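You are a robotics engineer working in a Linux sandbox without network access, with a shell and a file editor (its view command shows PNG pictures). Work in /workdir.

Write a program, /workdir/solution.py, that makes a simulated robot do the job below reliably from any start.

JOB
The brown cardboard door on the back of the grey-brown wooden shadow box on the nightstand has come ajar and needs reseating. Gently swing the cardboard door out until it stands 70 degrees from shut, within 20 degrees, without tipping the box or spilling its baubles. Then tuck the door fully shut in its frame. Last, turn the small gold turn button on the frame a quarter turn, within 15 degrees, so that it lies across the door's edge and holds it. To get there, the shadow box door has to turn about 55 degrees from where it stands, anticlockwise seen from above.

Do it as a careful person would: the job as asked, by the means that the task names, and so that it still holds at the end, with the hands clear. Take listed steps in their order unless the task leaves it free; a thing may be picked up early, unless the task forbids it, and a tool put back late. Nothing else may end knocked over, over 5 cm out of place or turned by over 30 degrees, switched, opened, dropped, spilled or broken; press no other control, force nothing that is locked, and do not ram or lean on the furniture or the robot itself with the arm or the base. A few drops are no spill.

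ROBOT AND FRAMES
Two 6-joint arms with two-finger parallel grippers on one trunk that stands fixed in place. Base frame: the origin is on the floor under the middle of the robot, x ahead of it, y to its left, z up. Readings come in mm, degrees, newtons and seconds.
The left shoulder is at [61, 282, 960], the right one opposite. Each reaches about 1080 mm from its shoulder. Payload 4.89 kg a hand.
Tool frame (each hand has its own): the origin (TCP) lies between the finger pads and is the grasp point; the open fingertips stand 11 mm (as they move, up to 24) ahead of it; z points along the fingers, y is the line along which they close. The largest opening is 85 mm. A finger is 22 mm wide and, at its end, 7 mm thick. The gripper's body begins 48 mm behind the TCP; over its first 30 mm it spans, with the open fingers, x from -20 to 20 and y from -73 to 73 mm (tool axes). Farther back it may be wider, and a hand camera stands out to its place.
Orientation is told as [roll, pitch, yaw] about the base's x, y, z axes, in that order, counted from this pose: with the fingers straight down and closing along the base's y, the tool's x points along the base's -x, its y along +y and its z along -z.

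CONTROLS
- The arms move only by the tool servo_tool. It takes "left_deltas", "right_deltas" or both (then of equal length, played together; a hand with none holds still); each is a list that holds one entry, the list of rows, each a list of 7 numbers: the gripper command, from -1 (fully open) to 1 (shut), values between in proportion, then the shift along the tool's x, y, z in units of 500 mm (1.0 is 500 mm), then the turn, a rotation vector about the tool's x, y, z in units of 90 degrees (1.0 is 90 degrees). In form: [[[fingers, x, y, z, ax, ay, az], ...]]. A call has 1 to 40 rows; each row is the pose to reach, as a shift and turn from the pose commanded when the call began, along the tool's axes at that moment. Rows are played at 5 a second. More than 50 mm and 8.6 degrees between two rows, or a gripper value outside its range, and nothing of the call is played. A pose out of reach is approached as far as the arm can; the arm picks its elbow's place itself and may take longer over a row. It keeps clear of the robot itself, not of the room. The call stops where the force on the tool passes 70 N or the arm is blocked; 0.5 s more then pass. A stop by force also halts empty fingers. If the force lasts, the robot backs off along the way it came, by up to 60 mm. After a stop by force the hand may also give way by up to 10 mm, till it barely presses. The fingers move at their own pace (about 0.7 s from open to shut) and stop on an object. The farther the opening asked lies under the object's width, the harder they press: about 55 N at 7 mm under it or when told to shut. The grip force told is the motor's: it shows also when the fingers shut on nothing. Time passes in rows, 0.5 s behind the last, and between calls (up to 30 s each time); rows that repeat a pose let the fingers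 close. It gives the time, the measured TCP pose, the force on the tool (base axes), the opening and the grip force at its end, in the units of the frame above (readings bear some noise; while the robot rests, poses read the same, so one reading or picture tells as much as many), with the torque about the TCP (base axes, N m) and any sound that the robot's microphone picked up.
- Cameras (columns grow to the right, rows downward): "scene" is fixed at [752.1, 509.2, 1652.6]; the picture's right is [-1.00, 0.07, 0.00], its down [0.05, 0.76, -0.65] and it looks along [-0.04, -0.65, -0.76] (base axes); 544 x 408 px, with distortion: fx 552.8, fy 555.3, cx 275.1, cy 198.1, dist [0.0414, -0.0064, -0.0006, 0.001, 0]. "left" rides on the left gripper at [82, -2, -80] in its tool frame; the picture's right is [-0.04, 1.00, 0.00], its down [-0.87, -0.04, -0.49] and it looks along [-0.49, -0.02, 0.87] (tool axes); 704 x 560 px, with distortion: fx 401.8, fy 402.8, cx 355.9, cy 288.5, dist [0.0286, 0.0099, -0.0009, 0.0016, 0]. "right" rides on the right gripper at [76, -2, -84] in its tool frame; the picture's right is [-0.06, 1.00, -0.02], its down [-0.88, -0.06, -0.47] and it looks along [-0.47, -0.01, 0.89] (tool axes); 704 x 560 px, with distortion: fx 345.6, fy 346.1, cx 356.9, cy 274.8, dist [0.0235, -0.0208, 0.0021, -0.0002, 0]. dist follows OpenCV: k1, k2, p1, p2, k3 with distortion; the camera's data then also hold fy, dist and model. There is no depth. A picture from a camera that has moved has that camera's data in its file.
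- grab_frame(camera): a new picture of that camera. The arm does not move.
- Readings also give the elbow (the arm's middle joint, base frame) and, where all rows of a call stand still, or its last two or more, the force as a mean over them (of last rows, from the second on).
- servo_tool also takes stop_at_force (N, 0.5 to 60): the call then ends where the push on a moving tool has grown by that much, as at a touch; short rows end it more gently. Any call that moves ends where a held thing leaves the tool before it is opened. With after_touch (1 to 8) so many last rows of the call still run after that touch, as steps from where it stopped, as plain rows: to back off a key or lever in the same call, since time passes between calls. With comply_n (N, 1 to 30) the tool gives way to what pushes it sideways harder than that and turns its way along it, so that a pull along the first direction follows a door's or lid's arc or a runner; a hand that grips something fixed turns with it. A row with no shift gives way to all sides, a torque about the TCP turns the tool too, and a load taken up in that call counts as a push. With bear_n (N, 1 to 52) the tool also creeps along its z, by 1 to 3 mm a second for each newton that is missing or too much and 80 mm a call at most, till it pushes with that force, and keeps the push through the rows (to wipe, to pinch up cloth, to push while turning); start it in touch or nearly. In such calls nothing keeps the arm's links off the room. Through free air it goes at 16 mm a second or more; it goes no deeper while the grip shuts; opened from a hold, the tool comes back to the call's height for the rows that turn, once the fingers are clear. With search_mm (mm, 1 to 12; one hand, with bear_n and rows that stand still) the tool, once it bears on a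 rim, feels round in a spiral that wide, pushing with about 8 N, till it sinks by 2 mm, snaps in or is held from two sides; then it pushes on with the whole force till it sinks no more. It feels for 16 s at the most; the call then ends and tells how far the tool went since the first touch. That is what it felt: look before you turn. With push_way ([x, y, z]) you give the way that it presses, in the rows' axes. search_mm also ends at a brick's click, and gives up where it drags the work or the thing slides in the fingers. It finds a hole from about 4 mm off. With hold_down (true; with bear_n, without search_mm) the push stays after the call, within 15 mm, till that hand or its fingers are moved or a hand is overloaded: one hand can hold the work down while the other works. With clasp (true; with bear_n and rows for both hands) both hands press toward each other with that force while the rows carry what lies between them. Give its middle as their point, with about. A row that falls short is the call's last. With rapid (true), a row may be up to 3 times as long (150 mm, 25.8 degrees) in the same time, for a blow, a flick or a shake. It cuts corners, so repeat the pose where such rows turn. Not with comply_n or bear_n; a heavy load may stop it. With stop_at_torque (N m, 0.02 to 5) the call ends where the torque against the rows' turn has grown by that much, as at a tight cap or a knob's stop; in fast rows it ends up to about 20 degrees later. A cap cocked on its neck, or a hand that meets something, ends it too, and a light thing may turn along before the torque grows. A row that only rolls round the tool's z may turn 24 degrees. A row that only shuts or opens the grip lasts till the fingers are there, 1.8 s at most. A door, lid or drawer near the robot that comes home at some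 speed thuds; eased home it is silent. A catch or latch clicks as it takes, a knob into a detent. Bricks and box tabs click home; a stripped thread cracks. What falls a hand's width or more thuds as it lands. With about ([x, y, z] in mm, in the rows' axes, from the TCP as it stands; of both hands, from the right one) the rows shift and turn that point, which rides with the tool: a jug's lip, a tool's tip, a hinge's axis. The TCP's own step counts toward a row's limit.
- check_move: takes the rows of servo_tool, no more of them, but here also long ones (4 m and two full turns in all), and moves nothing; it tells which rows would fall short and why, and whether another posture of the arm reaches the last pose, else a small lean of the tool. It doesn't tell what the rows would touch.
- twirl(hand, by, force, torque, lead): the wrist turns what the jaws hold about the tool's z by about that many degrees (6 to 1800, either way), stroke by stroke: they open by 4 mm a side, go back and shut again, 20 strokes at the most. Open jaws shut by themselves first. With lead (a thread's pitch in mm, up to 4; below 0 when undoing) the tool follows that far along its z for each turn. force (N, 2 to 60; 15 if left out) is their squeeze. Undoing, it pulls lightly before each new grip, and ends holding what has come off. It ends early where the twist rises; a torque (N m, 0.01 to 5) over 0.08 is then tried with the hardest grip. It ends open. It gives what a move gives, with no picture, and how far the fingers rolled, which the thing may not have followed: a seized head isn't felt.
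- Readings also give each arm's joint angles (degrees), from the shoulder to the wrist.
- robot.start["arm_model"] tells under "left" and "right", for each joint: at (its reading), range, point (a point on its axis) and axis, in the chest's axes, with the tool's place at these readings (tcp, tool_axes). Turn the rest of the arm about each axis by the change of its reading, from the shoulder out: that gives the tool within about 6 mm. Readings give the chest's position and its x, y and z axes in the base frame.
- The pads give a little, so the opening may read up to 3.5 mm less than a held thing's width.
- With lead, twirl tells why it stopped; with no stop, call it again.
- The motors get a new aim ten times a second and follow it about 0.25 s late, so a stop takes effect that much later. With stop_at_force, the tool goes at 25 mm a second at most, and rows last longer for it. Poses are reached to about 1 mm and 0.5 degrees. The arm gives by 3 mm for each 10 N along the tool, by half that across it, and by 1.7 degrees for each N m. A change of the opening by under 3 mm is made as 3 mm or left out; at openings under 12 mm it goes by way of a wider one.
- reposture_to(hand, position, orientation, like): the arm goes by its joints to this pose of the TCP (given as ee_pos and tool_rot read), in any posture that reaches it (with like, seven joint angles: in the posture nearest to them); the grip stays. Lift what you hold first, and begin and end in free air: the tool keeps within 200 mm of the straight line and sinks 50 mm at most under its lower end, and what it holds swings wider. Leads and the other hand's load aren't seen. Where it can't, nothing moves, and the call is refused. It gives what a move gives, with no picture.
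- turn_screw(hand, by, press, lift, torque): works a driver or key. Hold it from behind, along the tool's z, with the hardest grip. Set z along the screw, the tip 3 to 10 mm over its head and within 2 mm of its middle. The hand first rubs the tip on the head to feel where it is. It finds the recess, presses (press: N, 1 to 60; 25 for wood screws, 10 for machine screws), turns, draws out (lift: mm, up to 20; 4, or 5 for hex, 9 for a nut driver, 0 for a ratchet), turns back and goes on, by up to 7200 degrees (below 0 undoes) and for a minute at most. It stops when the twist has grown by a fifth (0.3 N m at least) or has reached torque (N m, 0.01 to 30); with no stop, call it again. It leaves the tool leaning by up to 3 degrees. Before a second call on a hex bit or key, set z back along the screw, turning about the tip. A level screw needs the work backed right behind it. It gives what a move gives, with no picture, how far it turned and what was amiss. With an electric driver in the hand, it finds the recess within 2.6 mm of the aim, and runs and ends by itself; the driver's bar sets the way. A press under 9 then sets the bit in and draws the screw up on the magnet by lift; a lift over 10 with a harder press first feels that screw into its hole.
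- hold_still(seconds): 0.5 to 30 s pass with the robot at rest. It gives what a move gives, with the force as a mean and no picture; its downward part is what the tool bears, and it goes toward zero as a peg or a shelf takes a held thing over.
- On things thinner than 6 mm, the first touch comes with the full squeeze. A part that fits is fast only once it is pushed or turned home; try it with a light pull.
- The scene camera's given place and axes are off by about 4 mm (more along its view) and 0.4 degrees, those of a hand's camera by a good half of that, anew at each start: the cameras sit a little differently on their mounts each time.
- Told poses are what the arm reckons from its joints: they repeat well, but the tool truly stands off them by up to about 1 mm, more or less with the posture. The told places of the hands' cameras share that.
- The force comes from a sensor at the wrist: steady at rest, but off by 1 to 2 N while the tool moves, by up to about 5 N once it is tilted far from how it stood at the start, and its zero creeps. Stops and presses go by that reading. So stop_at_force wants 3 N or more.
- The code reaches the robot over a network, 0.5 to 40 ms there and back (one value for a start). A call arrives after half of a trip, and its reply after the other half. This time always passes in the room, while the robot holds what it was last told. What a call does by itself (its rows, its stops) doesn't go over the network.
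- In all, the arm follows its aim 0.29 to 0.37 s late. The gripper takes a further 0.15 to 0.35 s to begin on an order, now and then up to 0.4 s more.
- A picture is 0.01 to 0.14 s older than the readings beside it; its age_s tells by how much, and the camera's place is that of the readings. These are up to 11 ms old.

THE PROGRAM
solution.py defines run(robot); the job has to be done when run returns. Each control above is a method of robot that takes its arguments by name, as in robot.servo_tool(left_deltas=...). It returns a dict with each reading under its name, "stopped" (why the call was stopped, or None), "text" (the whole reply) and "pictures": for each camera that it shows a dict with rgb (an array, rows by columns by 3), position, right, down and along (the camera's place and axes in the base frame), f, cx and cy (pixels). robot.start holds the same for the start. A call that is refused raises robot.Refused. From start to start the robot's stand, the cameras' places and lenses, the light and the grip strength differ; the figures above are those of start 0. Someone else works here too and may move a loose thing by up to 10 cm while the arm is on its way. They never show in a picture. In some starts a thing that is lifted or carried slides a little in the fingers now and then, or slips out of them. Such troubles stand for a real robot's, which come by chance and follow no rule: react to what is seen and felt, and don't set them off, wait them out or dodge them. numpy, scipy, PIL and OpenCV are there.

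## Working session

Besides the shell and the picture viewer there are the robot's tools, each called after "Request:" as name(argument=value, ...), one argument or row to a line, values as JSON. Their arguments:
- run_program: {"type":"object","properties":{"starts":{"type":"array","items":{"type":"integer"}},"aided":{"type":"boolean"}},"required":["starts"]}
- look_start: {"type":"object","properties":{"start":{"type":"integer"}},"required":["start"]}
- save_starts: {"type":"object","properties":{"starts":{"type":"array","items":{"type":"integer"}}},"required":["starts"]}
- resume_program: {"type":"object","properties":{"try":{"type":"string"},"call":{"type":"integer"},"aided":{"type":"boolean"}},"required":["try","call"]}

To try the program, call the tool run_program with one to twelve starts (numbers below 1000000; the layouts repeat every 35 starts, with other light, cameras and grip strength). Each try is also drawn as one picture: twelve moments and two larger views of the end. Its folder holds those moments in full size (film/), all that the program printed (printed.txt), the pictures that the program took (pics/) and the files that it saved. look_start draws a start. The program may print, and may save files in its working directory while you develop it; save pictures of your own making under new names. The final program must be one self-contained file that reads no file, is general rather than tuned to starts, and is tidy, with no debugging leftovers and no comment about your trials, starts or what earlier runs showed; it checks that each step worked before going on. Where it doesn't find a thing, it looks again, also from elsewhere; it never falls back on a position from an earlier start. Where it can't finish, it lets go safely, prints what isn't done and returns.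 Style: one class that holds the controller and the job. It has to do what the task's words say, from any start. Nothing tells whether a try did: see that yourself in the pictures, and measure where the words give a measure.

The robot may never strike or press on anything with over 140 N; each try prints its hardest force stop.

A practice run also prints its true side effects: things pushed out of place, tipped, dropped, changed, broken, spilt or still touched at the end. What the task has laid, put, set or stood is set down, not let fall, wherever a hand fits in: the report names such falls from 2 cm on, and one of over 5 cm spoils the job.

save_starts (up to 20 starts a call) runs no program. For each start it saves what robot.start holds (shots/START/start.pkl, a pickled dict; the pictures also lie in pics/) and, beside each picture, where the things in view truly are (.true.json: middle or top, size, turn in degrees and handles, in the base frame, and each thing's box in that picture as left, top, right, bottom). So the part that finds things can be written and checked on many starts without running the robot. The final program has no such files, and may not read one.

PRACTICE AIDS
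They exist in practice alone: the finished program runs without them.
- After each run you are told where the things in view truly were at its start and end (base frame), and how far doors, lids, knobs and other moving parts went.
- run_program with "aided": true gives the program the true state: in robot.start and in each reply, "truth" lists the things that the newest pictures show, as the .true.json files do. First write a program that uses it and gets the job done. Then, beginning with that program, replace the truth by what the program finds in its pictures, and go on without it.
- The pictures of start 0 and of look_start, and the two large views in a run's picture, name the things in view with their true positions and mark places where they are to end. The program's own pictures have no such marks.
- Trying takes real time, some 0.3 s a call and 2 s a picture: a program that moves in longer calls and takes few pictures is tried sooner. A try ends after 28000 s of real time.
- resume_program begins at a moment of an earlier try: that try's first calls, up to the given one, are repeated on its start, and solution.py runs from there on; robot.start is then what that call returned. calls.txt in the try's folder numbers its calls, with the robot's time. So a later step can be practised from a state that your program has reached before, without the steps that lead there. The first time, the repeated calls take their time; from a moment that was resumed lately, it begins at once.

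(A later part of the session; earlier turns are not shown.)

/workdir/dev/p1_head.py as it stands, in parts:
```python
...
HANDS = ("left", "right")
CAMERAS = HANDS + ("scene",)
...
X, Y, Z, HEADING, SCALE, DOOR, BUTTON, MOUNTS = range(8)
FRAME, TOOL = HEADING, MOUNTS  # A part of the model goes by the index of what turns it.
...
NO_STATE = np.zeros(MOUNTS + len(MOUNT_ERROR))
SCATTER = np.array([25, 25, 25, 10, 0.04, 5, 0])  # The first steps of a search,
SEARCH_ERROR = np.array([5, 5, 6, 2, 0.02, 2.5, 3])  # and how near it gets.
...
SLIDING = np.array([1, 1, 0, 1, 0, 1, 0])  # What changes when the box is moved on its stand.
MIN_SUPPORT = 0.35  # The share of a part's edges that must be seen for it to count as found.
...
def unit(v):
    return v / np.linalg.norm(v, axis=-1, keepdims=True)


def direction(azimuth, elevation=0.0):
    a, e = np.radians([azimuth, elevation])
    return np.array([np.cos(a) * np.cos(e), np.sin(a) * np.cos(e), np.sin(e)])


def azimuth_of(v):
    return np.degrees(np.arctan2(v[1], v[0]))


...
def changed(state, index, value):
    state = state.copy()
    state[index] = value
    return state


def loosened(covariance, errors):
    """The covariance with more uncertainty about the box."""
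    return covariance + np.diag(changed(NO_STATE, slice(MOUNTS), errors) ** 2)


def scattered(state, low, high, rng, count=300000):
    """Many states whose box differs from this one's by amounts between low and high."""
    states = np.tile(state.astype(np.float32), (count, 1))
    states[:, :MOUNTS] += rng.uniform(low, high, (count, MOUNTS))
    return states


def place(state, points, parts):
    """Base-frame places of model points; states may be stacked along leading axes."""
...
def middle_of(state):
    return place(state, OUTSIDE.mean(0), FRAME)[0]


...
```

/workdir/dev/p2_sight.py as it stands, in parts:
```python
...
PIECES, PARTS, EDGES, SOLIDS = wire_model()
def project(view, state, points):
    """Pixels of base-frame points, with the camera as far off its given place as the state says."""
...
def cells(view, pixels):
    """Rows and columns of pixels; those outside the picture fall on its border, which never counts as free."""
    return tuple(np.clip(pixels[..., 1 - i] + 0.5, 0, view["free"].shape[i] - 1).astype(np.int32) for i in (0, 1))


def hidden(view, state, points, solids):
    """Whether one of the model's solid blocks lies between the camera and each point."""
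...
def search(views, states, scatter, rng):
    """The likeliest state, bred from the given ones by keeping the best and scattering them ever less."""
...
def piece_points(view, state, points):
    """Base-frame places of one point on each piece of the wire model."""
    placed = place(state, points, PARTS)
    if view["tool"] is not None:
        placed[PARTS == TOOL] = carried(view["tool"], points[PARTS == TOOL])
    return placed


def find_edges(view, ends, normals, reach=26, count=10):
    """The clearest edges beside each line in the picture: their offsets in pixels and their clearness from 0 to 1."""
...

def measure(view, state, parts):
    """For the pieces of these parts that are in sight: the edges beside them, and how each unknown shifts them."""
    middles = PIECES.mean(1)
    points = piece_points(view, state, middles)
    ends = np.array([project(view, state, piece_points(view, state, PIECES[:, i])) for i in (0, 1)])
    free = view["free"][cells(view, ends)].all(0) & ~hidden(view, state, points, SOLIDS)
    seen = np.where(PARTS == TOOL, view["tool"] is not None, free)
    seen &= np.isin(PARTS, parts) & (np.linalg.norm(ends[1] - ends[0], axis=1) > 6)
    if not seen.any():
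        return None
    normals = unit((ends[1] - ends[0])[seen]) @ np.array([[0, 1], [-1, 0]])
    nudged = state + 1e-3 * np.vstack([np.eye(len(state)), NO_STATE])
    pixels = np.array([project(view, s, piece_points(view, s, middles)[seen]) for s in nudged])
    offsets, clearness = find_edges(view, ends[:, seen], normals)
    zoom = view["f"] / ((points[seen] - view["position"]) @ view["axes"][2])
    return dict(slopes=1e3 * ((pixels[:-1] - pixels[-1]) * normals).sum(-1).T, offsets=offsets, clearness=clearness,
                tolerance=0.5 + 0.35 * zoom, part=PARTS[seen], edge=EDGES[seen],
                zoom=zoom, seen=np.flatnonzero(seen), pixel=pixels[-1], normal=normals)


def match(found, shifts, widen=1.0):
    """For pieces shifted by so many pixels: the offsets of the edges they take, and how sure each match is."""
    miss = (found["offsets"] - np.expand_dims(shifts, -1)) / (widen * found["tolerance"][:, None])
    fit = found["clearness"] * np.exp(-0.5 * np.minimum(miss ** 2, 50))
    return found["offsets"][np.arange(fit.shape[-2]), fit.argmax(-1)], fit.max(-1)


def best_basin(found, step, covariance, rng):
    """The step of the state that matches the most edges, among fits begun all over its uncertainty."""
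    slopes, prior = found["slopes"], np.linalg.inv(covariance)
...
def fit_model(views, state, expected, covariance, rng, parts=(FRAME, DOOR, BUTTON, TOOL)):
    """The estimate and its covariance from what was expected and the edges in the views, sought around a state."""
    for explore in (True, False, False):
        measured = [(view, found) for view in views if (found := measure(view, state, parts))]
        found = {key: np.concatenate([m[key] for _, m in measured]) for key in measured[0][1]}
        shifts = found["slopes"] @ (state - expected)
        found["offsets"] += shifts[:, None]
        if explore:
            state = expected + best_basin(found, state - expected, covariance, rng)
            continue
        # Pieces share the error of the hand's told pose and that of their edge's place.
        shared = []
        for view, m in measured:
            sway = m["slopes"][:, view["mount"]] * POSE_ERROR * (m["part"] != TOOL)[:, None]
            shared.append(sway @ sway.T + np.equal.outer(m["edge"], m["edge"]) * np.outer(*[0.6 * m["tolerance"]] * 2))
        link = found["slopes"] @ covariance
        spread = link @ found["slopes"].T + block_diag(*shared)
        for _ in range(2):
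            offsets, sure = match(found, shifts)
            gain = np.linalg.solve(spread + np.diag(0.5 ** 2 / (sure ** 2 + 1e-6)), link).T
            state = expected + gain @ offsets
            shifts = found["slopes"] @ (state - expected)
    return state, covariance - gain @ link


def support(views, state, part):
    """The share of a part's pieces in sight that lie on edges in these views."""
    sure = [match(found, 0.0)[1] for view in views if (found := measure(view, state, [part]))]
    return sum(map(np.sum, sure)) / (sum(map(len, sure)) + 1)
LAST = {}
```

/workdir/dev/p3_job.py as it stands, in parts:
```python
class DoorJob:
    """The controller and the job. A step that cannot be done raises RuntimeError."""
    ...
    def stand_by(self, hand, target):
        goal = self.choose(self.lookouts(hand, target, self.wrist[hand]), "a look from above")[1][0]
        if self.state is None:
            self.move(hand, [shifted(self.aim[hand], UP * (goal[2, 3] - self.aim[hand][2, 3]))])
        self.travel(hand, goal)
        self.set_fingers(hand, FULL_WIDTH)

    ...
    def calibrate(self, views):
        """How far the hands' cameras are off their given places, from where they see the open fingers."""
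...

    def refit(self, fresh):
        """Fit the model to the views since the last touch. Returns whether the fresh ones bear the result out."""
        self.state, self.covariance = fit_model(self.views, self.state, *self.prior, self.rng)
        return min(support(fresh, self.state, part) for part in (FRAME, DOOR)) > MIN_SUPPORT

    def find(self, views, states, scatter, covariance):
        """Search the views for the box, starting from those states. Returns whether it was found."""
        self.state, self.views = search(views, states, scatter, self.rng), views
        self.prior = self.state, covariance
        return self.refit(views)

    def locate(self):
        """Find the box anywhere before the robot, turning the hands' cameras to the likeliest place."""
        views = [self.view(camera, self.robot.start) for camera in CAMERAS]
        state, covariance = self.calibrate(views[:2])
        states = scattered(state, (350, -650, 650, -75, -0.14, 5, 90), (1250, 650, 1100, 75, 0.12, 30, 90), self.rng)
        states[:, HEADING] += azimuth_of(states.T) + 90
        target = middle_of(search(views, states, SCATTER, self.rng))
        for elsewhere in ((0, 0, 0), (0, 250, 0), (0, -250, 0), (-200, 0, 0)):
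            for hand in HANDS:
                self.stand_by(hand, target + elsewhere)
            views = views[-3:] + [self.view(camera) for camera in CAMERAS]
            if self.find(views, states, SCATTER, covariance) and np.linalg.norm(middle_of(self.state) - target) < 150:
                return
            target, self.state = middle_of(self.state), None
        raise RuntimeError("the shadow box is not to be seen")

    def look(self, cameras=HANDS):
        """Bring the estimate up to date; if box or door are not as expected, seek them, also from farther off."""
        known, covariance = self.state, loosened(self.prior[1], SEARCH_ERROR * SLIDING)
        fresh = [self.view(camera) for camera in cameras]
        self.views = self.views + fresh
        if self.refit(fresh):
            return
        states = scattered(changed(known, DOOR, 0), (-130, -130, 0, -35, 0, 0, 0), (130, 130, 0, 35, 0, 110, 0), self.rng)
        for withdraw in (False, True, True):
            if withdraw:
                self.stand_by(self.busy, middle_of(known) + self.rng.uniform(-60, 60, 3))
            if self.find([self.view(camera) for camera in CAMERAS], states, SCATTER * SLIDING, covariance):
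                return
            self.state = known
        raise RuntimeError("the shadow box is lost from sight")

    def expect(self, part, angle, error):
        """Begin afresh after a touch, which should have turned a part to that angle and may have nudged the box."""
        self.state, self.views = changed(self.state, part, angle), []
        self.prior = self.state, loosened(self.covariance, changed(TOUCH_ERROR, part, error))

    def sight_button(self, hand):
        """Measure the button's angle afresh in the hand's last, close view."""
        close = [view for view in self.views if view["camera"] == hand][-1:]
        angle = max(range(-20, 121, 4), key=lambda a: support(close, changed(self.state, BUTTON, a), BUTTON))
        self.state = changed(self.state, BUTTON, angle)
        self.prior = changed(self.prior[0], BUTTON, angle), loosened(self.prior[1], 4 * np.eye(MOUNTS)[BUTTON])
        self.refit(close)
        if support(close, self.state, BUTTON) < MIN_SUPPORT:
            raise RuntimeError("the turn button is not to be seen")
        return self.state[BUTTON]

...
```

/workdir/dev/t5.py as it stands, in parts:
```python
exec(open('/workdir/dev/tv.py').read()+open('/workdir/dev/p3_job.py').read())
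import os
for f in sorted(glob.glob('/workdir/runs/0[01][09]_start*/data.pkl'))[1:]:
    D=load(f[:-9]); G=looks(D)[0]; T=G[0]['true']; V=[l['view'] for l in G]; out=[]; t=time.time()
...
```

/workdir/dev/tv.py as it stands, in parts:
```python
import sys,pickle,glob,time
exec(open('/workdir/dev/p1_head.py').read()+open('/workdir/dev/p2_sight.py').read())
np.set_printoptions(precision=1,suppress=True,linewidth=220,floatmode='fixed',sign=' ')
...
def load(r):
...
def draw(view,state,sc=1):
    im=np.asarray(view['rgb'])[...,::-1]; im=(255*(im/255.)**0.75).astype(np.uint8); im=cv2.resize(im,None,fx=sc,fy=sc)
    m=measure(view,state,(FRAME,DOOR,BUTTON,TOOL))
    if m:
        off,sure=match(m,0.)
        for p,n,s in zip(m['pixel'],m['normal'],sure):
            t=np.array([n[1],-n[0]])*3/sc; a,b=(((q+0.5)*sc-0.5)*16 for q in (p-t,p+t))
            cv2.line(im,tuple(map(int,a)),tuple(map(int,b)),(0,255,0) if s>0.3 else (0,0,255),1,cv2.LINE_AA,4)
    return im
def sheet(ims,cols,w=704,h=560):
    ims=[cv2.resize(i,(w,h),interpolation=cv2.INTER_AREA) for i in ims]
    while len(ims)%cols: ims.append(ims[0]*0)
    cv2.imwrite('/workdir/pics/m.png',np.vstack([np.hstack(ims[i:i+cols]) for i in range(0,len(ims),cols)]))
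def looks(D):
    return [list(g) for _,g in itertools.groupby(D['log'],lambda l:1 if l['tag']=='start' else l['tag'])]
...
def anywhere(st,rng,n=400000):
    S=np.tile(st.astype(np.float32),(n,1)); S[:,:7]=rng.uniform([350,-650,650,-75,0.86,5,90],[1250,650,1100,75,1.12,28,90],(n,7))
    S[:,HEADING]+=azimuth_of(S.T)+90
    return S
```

```bash
cd /workdir; python3 - <<'E'
s=open('/workdir/dev/p2_sight.py').read()
a=s.index('def measure(view'); b=s.index('def match(')
s=s[:a]+'''def measure(view, state, parts):
    """The pieces of these parts that are in sight, with the edges beside them; None if there are none."""
    points = piece_points(view, state, PIECES.mean(1))
    ends = np.array([project(view, state, piece_points(view, state, PIECES[:, i])) for i in (0, 1)])
    free = view["free"][cells(view, ends)].all(0) & ~hidden(view, state, points, SOLIDS)
    length = np.linalg.norm(ends[1] - ends[0], axis=1)
    seen = np.flatnonzero(np.where(PARTS == TOOL, view["tool"] is not None, free) & np.isin(PARTS, parts) & (length > 6))
    if not len(seen):
        return None
    ends = ends[:, seen]
    normals = unit(ends[1] - ends[0]) @ np.array([[0, 1], [-1, 0]])
    offsets, clearness = find_edges(view, ends, normals)
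    tolerance = 0.5 + 0.35 * view["f"] / ((points[seen] - view["position"]) @ view["axes"][2])
    # Pieces that all but coincide in the picture share the credit for one edge.
    apart = ends.mean(0)[:, None] - ends.mean(0)
    beside = (np.linalg.norm(apart, axis=-1) < 0.55 * length[seen]) & (np.abs(normals @ normals.T) > 0.97)
    share = 1 / (beside * np.exp(-0.5 * ((apart * normals).sum(-1) / (3 * tolerance)) ** 2)).sum(0)
    return dict(seen=seen, normals=normals, offsets=offsets, clearness=clearness, tolerance=tolerance, share=share,
                pixel=ends.mean(0))


def slopes_of(view, state, found):
    """By how many pixels each unknown shifts the found pieces along their normals."""
    nudged = state + 1e-3 * np.vstack([np.eye(len(state)), NO_STATE])
    pixels = np.array([project(view, s, piece_points(view, s, PIECES.mean(1))[found["seen"]]) for s in nudged])
    return 1e3 * ((pixels[:-1] - pixels[-1]) * found["normals"]).sum(-1).T


'''+s[b:]
s=s.replace('''measured = [(view, found) for view in views if (found := measure(view, state, parts))]''','''measured = [(view, dict(m, slopes=slopes_of(view, state, m))) for view in views
                    if (m := measure(view, state, parts))]''')
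s=s.replace('''(m["part"] != TOOL)''','''(PARTS[m["seen"]] != TOOL)''').replace('''            shared.append(sway @ sway.T + np.equal.outer(m["edge"], m["edge"]) * np.outer(*[0.6 * m["tolerance"]] * 2))''','''            edge, bias = EDGES[m["seen"]], 0.6 * m["tolerance"]
            shared.append(sway @ sway.T + np.equal.outer(edge, edge) * np.outer(bias, bias))''')
s=s.replace('''LAST = {}''','''

def evidence(views, state, widen=1.0):
    """The log odds that the edges of frame and door in these views match by more than chance."""
    return sum(found["share"] @ np.log(0.4 + 2 * match(found, 0.0, widen)[1])
               for view in views if (found := measure(view, state, (FRAME, DOOR))))


def distance_between(a, b):
    """How far apart two states put the frame and the door, at most."""
    a, b = (place(state, PIECES[:, 0], PARTS)[np.isin(PARTS, (FRAME, DOOR))] for state in (a, b))
    return np.linalg.norm(a - b, axis=1).max()
LAST = {}''')
open('/workdir/dev/p2_sight.py','w').write(s)

s=open('/workdir/dev/p3_job.py').read()
a=s.index('    def refit(self'); b=s.index('    def expect(self')
s=s[:a]+'''    def find(self, views, states, scatter, covariance):
        """The state that explains the views best: search among those states, then try every angle of the door."""
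        state = search(views, states, scatter, self.rng)
        state[MOUNTS:] = states[0, MOUNTS:]
        fitted = fit_model(views, state, state, covariance, self.rng)[0]
        door = max(range(110), key=lambda angle: evidence(views, changed(fitted, DOOR, angle), 2.0))
        fitted[DOOR] = door
        state[:MOUNTS] = fitted[:MOUNTS]
        return fit_model(views, fitted, state, covariance, self.rng)[0]

    def adopt(self, views, state, before, covariance):
        """Drop the views so far in favour of these, in which the box was found in that state."""
        self.views, self.prior = views, (changed(before, slice(MOUNTS), state[:MOUNTS]), covariance)
        self.state, self.covariance = fit_model(views, state, *self.prior, self.rng)

    def in_sight(self, views):
        return min(support(views, self.state, part) for part in (FRAME, DOOR)) > MIN_SUPPORT

    def locate(self):
        """Find the box anywhere before the robot, turning the hands' cameras to the likeliest place."""
        views = [self.view(camera, self.robot.start) for camera in CAMERAS]
        state, covariance = self.calibrate(views[:2])
        states = scattered(state, (350, -650, 650, -75, -0.14, 5, 90), (1250, 650, 1100, 75, 0.12, 30, 90), self.rng)
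        states[:, HEADING] += azimuth_of(states.T) + 90
        target = middle_of(search(views, states, SCATTER, self.rng))
        for elsewhere in ((0, 0, 0), (0, 0, 0), (0, 250, 0), (0, -250, 0), (-200, 0, 0)):
            for hand in HANDS:
                self.stand_by(hand, target + elsewhere)
            views = views[-3:] + [self.view(camera) for camera in CAMERAS]
            self.adopt(views, self.find(views, states, SCATTER, covariance), state, covariance)
            if self.in_sight(views) and np.linalg.norm(middle_of(self.state) - target) < 150:
                return
            target, self.state = middle_of(self.state), None
        raise RuntimeError("the shadow box is not to be seen")

    def update(self, fresh):
        """Refine the estimate by fresh views, or replace it if they show box or door elsewhere."""
        known, covariance = self.state, loosened(self.covariance, SEARCH_ERROR * SLIDING)
        self.views = self.views + fresh
        self.state, self.covariance = fit_model(self.views, known, *self.prior, self.rng)
        reach = np.array([130, 130, 0, 35, 0, 55, 0])
        states = scattered(changed(known, DOOR, 55), -reach, reach, self.rng, 60000)
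        rival = self.find(fresh, states, SCATTER * SLIDING, covariance)
        LAST['upd'] = (distance_between(rival, self.state), evidence(fresh, self.state), evidence(fresh, rival))
        if distance_between(rival, self.state) > 4 and evidence(fresh, rival) > max(1.2 * evidence(fresh, self.state), 0) + 5:
            self.adopt(fresh, rival, known, covariance)
        return self.in_sight(fresh)

    def look(self, cameras=HANDS):
        """Bring the estimate up to date. If the box is not to be seen, look again from farther off."""
        for _ in range(3):
            known = self.state, self.covariance, self.prior, self.views
            if self.update([self.view(camera) for camera in cameras]):
                return
            self.state, self.covariance, self.prior, self.views = known
            self.stand_by(self.busy, middle_of(self.state) + self.rng.uniform(-60, 60, 3))
            cameras = CAMERAS
        raise RuntimeError("the shadow box is lost from sight")

'''+s[b:]
s=s.replace("        self.refit(close)\n","        self.state, self.covariance = fit_model(self.views, self.state, *self.prior, self.rng)\n")
open('/workdir/dev/p3_job.py','w').write(s)
s=open('/workdir/dev/tv.py').read()
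s=s.replace("m['normal']","m['normals']"); open('/workdir/dev/tv.py','w').write(s)
E
cat > dev/t2.py <<'E'
exec(open('/workdir/dev/tv.py').read()+open('/workdir/dev/p3_job.py').read())
seed,dist=int(sys.argv[1]),float(sys.argv[2])
for f in sys.argv[3:] or [f[:-9] for f in sorted(glob.glob('/workdir/runs/0[01][09]_start*/data.pkl'))[1:]]:
    D=load(f); j=DoorJob.__new__(DoorJob); j.rng=np.random.default_rng(seed); ep=0; out=[]; S=[]; t=time.time(); rng=np.random.default_rng(seed+int(f[-2:]))
    for G in looks(D):
        T=G[0]['true']; V=[l['view'] for l in G]; tag=G[-1]['tag']
        if G[0]['epoch']!=ep:
            ep=G[0]['epoch']; j.expect(*[(DOOR,70,3),(DOOR,21,3),(DOOR,0,1),(BUTTON,0,3)][ep-1])
        if tag==1:
            st,cov=j.calibrate(V[:2]); j.adopt(V,j.find(V,anywhere(st,j.rng),SCATTER,cov),st,cov); out.append('%.1f'%distance_between(j.state,T))
        else:
            keep=j.state,j.covariance,j.prior,j.views
            if dist:
                r=rng.uniform(0.08,1); j.state=j.state+np.r_[dist*r*direction(rng.uniform(0,360)),rng.uniform(-15,15)*r,np.zeros(21)]; j.views=[]; j.prior=j.state,j.covariance
                ok=j.update(V); e=distance_between(j.state,T); out.append(('%.1f'%e if e<5 else '[%s:%.0f %.0f/%.0f]'%(tag,e,*LAST['upd'][1:]))+('' if ok else 'L'))
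                j.state,j.covariance,j.prior,j.views=keep; j.views=j.views+V; j.state,j.covariance=fit_model(j.views,j.state,*j.prior,j.rng)
            else:
                j.update(V); u=LAST['upd']; out.append('%.1f:%.0f'%(distance_between(j.state,T),u[1])+('(%.0f@%.0f)'%(u[2],u[0]) if u[0]>4 else '')+('!' if j.prior is not keep[2] else ''))
        S.append([support(V,j.state,p) for p in (FRAME,DOOR)])
    print(f[-2:],' '.join(out),np.min(S,0)*10,'%.0fs'%(time.time()-t),flush=True)
E
export OMP_NUM_THREADS=1 OPENBLAS_NUM_THREADS=1; (timeout 570 python3 dev/t2.py 0 100 > /tmp/b.txt 2>&1 &); timeout 570 python3 dev/t2.py 0 0; cat /tmp/b.txt
```

```text
73 1.3 0.6:86 0.7:78 0.6:77 0.8:81 0.7:61 0.7:38(36@15) 0.7:56 1.3:56 1.4:48(30@20) 1.0:57 1.0:55 0.7:55 0.6:52 0.5:45(25@24) [ 5.8  4.8] 36s
70 3.1 2.3:102 2.0:103 2.2:102 2.1:113 1.9:52 6.1:7(18@7)! 1.5:54 2.1:55 1.9:29 1.8:36 1.8:39(44@9) 1.4:40 1.3:51 1.5:29 [ 5.3  4.9] 36s
71 1.5 1.5:80 1.4:87 1.3:88 1.4:78 1.2:22(25@5) 1.0:23 0.8:45 1.0:37 1.2:36 1.1:45 1.0:38 1.2:44 1.2:36 1.3:36 [ 5.0  5.3] 34s
72 4.9 4.2:71 2.7:97 2.6:102 2.5:88 2.4:66 2.1:22 2.0:47 2.0:59 1.6:46 1.5:42 1.4:38 1.4:43 1.4:52 1.3:47 [ 5.6  4.8] 35s
76 1.3 1.3:91 1.7:91 1.8:98 1.8:93 1.5:54 1.3:20(14@45) 1.3:38 3.1:50 1.2:33 1.3:35 1.3:29(27@5) 1.6:35 1.5:51 1.4:34(19@20) [ 5.5  4.7] 38s
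81 1.5 1.3:75 1.3:76 1.2:77(-3@64) 1.2:77 1.1:36(1@146) 1.3:25(16@53) 1.3:48(14@61) 1.4:39 1.6:35(11@60) 1.1:34 1.0:38 1.2:35 1.3:34 1.4:34(5@78) [ 5.4  4.6] 35s
83 2.6 1.5:87 1.7:107 1.7:115 1.3:89 1.7:39 1.7:33(28@15) 1.5:58 2.0:46 2.1:40(27@33) [ 5.9  5.4] 26s
87 0.9 0.9:97 1.1:101 1.1:103 1.3:108 1.2:34 1.1:37 1.2:48 1.3:39 1.2:48 1.2:46 1.1:40(40@4) 0.9:46 1.0:40 1.1:50 [ 5.8  5.9] 36s
89 2.7 1.2:93 1.5:107 1.5:108 1.3:109 1.3:56 1.0:25(27@20) 1.0:59 1.9:55 1.3:33 1.2:35 1.1:24(31@5) 0.9:35 3.2:54(53@4) 0.7:34(20@22) [ 5.4  3.7] 35s
90 1.4 0.9:104 1.2:90 1.3:89 0.8:105 0.6:47 0.5:22(20@27) 0.6:44 2.3:52 1.9:26 1.3:44 1.5:44(45@5) 0.9:45 1.1:49 1.1:25(11@16) [ 5.9  5.1] 33s
92 3.0 1.5:99 1.6:96 1.6:92 1.5:105 1.2:41 1.1:16(19@52) 0.9:48 1.2:51 0.7:23 0.6:44 0.6:39 0.5:44 0.6:56 0.7:31 [ 5.7  5.2] 36s
93 0.7 0.9:76 1.0:93 1.1:91 1.1:84 0.8:31 0.7:24(24@22) 0.7:53 1.6:32 1.6:34 [ 5.2  6.8] 26s
97 1.7 1.6:98 1.8:91 1.8:93 1.4:102 1.2:56 1.0:27(19@42) 1.0:50 1.0:55 1.1:39 2.2:36 2.4:44 3.3:36 2.8:53 2.7:33 [ 5.5  5.9] 36s
73 1.3 1.1 0.7 0.6 0.9 0.8 [7:15 -14/36] 0.7 2.1 [10:21 -35/29] 0.4 0.9 0.7 1.3 [15:20 -35/30] [ 5.8  4.8] 39s
70 3.1 2.2 2.3 2.6 2.1 2.2 [7:54 -21/12] 1.3 2.3 1.7 1.7 [12:9 -87/43] 1.4 1.8 1.6 [ 3.5  4.9] 37s
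71 1.5 1.6 1.3 1.4 1.5 [6:6 -38/25] 1.9 1.0 1.0 1.9 1.1 1.2 1.3 1.3 2.6 [ 5.0  5.3] 39s
72 4.9 4.0 3.0 2.9 2.8 2.7 2.9 1.7 2.8 1.9 1.6 2.5 1.5 2.0 1.5 [ 4.9  4.8] 39s
76 1.3 1.3 2.2 2.0 1.8 1.6 [7:46 -24/14] 1.7 3.4 1.1 1.8 [12:7 -60/28] 3.8 1.3 1.1 [ 5.5  4.7] 39s
81 1.5 1.7 1.2 [4:63 -109/-3]L 1.0 [6:126 -44/7] [7:49 -27/16] [8:55 -33/11] [9:12 -31/33] [10:61 -57/12] 3.1 3.3 3.2 [14:122 -35/12] [15:77 -46/7] [ 5.4  4.6] 41s
83 2.6 1.5 1.5 1.7 1.4 2.2 [7:16 -21/28] 1.5 2.4 [10:37 -30/27] [ 5.9  5.4] 29s
87 0.9 1.1 1.1 1.2 1.4 1.1 0.9 1.4 1.6 1.4 1.2 4.7 1.0 1.3 1.4 [ 5.8  5.9] 39s
89 2.7 1.2 1.5 1.5 1.2 1.5 [7:21 -18/27] 0.9 1.7 1.4 3.3 3.3 1.1 1.1 [15:22 -57/19] [ 5.4  3.7] 37s
90 1.4 0.7 1.2 1.4 0.9 1.3 [7:28 -16/20] 1.5 2.4 1.4 1.1 1.6 0.9 2.1 1.0 [ 5.9  5.1] 36s
92 3.0 1.6 1.5 1.6 1.5 0.9 [7:253 -40/6]L 2.1 1.2 0.9 0.5 3.9 0.5 2.8 0.8 [ 5.7  5.2] 40s
```

```bash
cd /workdir; cat > dev/t6.py <<'E'
exec(open('/workdir/dev/tv.py').read()+open('/workdir/dev/p3_job.py').read())
D=load(sys.argv[1]); j=DoorJob.__new__(DoorJob); j.rng=np.random.default_rng(0); ep=0; ims=[]; show=list(map(int,sys.argv[2].split(','))); k=0
for G in looks(D):
    T=G[0]['true']; V=[l['view'] for l in G]; tag=G[-1]['tag']
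    if G[0]['epoch']!=ep:
        ep=G[0]['epoch']; j.expect(*[(DOOR,70,3),(DOOR,21,3),(DOOR,0,1),(BUTTON,0,3)][ep-1])
    if tag==1:
        st,cov=j.calibrate(V[:2]); print(st[7:19]); j.adopt(V,j.find(V,anywhere(st,j.rng),SCATTER,cov),st,cov)
    else: j.views=j.views+V; j.state,j.covariance=fit_model(j.views,j.state,*j.prior,j.rng)
    print(k,(j.state-T)[:7]*[1,1,1,1,100,1,1],j.state[7:19]*np.tile([1,1,1,10,10,10],2),' '.join('%.0f/%.2f'%(evidence([v],j.state),support([v],j.state,TOOL)) for v in V))
    for v in V:
        if k in show: ims.append(draw(v,j.state))
        k+=1
sheet(ims,2)
E
python3 dev/t6.py 70 14,15
```

```text
[ 1.0  0.5  6.6 -0.0 -0.1 -0.0 -0.3 -3.1  1.6 -0.0  0.0  0.0]
0 [ 1.8 -1.5 -0.9 -0.0  0.4  0.1  0.0] [ 0.9  0.7  6.7 -1.6  0.2 -0.4 -0.8 -3.3  1.7  1.1 -0.4  1.8] 10/0.87 16/0.80 47/0.00 50/0.67 33/0.64 46/0.00
6 [ 1.1 -1.3 -0.8  0.0  0.3  0.0 -1.3] [ 0.9  0.8  6.7 -1.5  0.7 -0.1 -1.1 -3.3  1.7  1.3 -1.1  2.3] 68/0.67 34/0.74
8 [ 1.1 -0.4 -0.7 -0.0  0.3 -0.0 -0.1] [ 0.9  0.8  6.8 -1.5  0.7 -0.4 -1.2 -3.3  1.8  1.3 -1.3  2.3] 64/0.72 39/0.77
10 [ 1.2 -0.3 -0.8 -0.1  0.4  0.0  1.1] [ 1.0  0.8  6.8 -1.4  0.7 -0.7 -1.2 -3.3  1.8  1.4 -1.4  2.2] 63/0.74 39/0.82
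12 [ 1.0 -1.0 -0.8  0.0  0.3  0.0  0.4] [ 0.9  0.7  6.8 -1.4  0.7 -0.6 -1.3 -3.3  1.8  1.4 -1.5  2.4] 76/0.60 38/0.78
14 [ 1.1 -1.0 -0.5  0.0  0.3  0.0 -0.0] [ 0.9  0.8  6.8 -1.3  0.7 -0.6 -1.3 -3.4  1.8  1.6 -1.5  2.4] 52/0.63
15 [ 1.0 -0.7 -0.4  0.1  0.3  0.0  0.1] [ 0.8  0.8  6.8 -1.2  0.4 -0.4 -1.3 -3.4  1.8  1.7 -1.6  2.5] 7/0.80
16 [ 1.0 -0.5 -0.3  0.1  0.2  0.0  0.1] [ 0.8  0.8  6.8 -1.2  0.4 -0.4 -1.4 -3.4  1.8  1.9 -1.7  2.6] 19/0.68 36/0.78
18 [ 1.6 -1.5 -0.3  0.2  0.2 -0.3  0.5] [ 0.8  0.8  6.8 -1.2  0.4 -0.4 -1.4 -3.4  1.8  1.8 -1.7  2.6] 52/0.75
19 [ 1.4 -0.9 -0.3  0.3  0.2 -0.2  0.1] [ 0.8  0.8  6.8 -1.1  0.3 -0.4 -1.4 -3.4  1.8  1.9 -1.8  2.6] 28/0.86
20 [ 1.3 -0.9 -0.3  0.3  0.2  0.0 -0.4] [ 0.8  0.8  6.8 -1.1  0.4 -0.6 -1.4 -3.4  1.8  1.9 -1.8  2.5] 17/0.76 19/0.82
22 [ 1.3 -0.9 -0.3  0.4  0.2  0.1  0.3] [ 0.9  0.8  6.8 -1.1  0.5 -0.7 -1.4 -3.4  1.8  1.9 -1.8  2.5] 18/0.76 21/0.82
24 [ 1.0 -0.2 -0.3  0.3  0.2  0.0 -1.5] [ 0.9  0.8  6.8 -1.1  0.5 -0.8 -1.4 -3.4  1.8  1.9 -1.8  2.4] 19/0.69 21/0.82
26 [ 0.9 -0.5 -0.2  0.3  0.2  0.2 -1.2] [ 0.9  0.8  6.8 -1.1  0.5 -0.8 -1.4 -3.4  1.8  1.9 -1.8  2.5] 52/0.64
27 [ 1.1 -0.3 -0.2  0.3  0.2  0.1 -0.6] [ 0.8  0.8  6.8 -1.0  0.5 -0.8 -1.4 -3.4  1.8  1.9 -1.9  2.5] 29/0.75
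```

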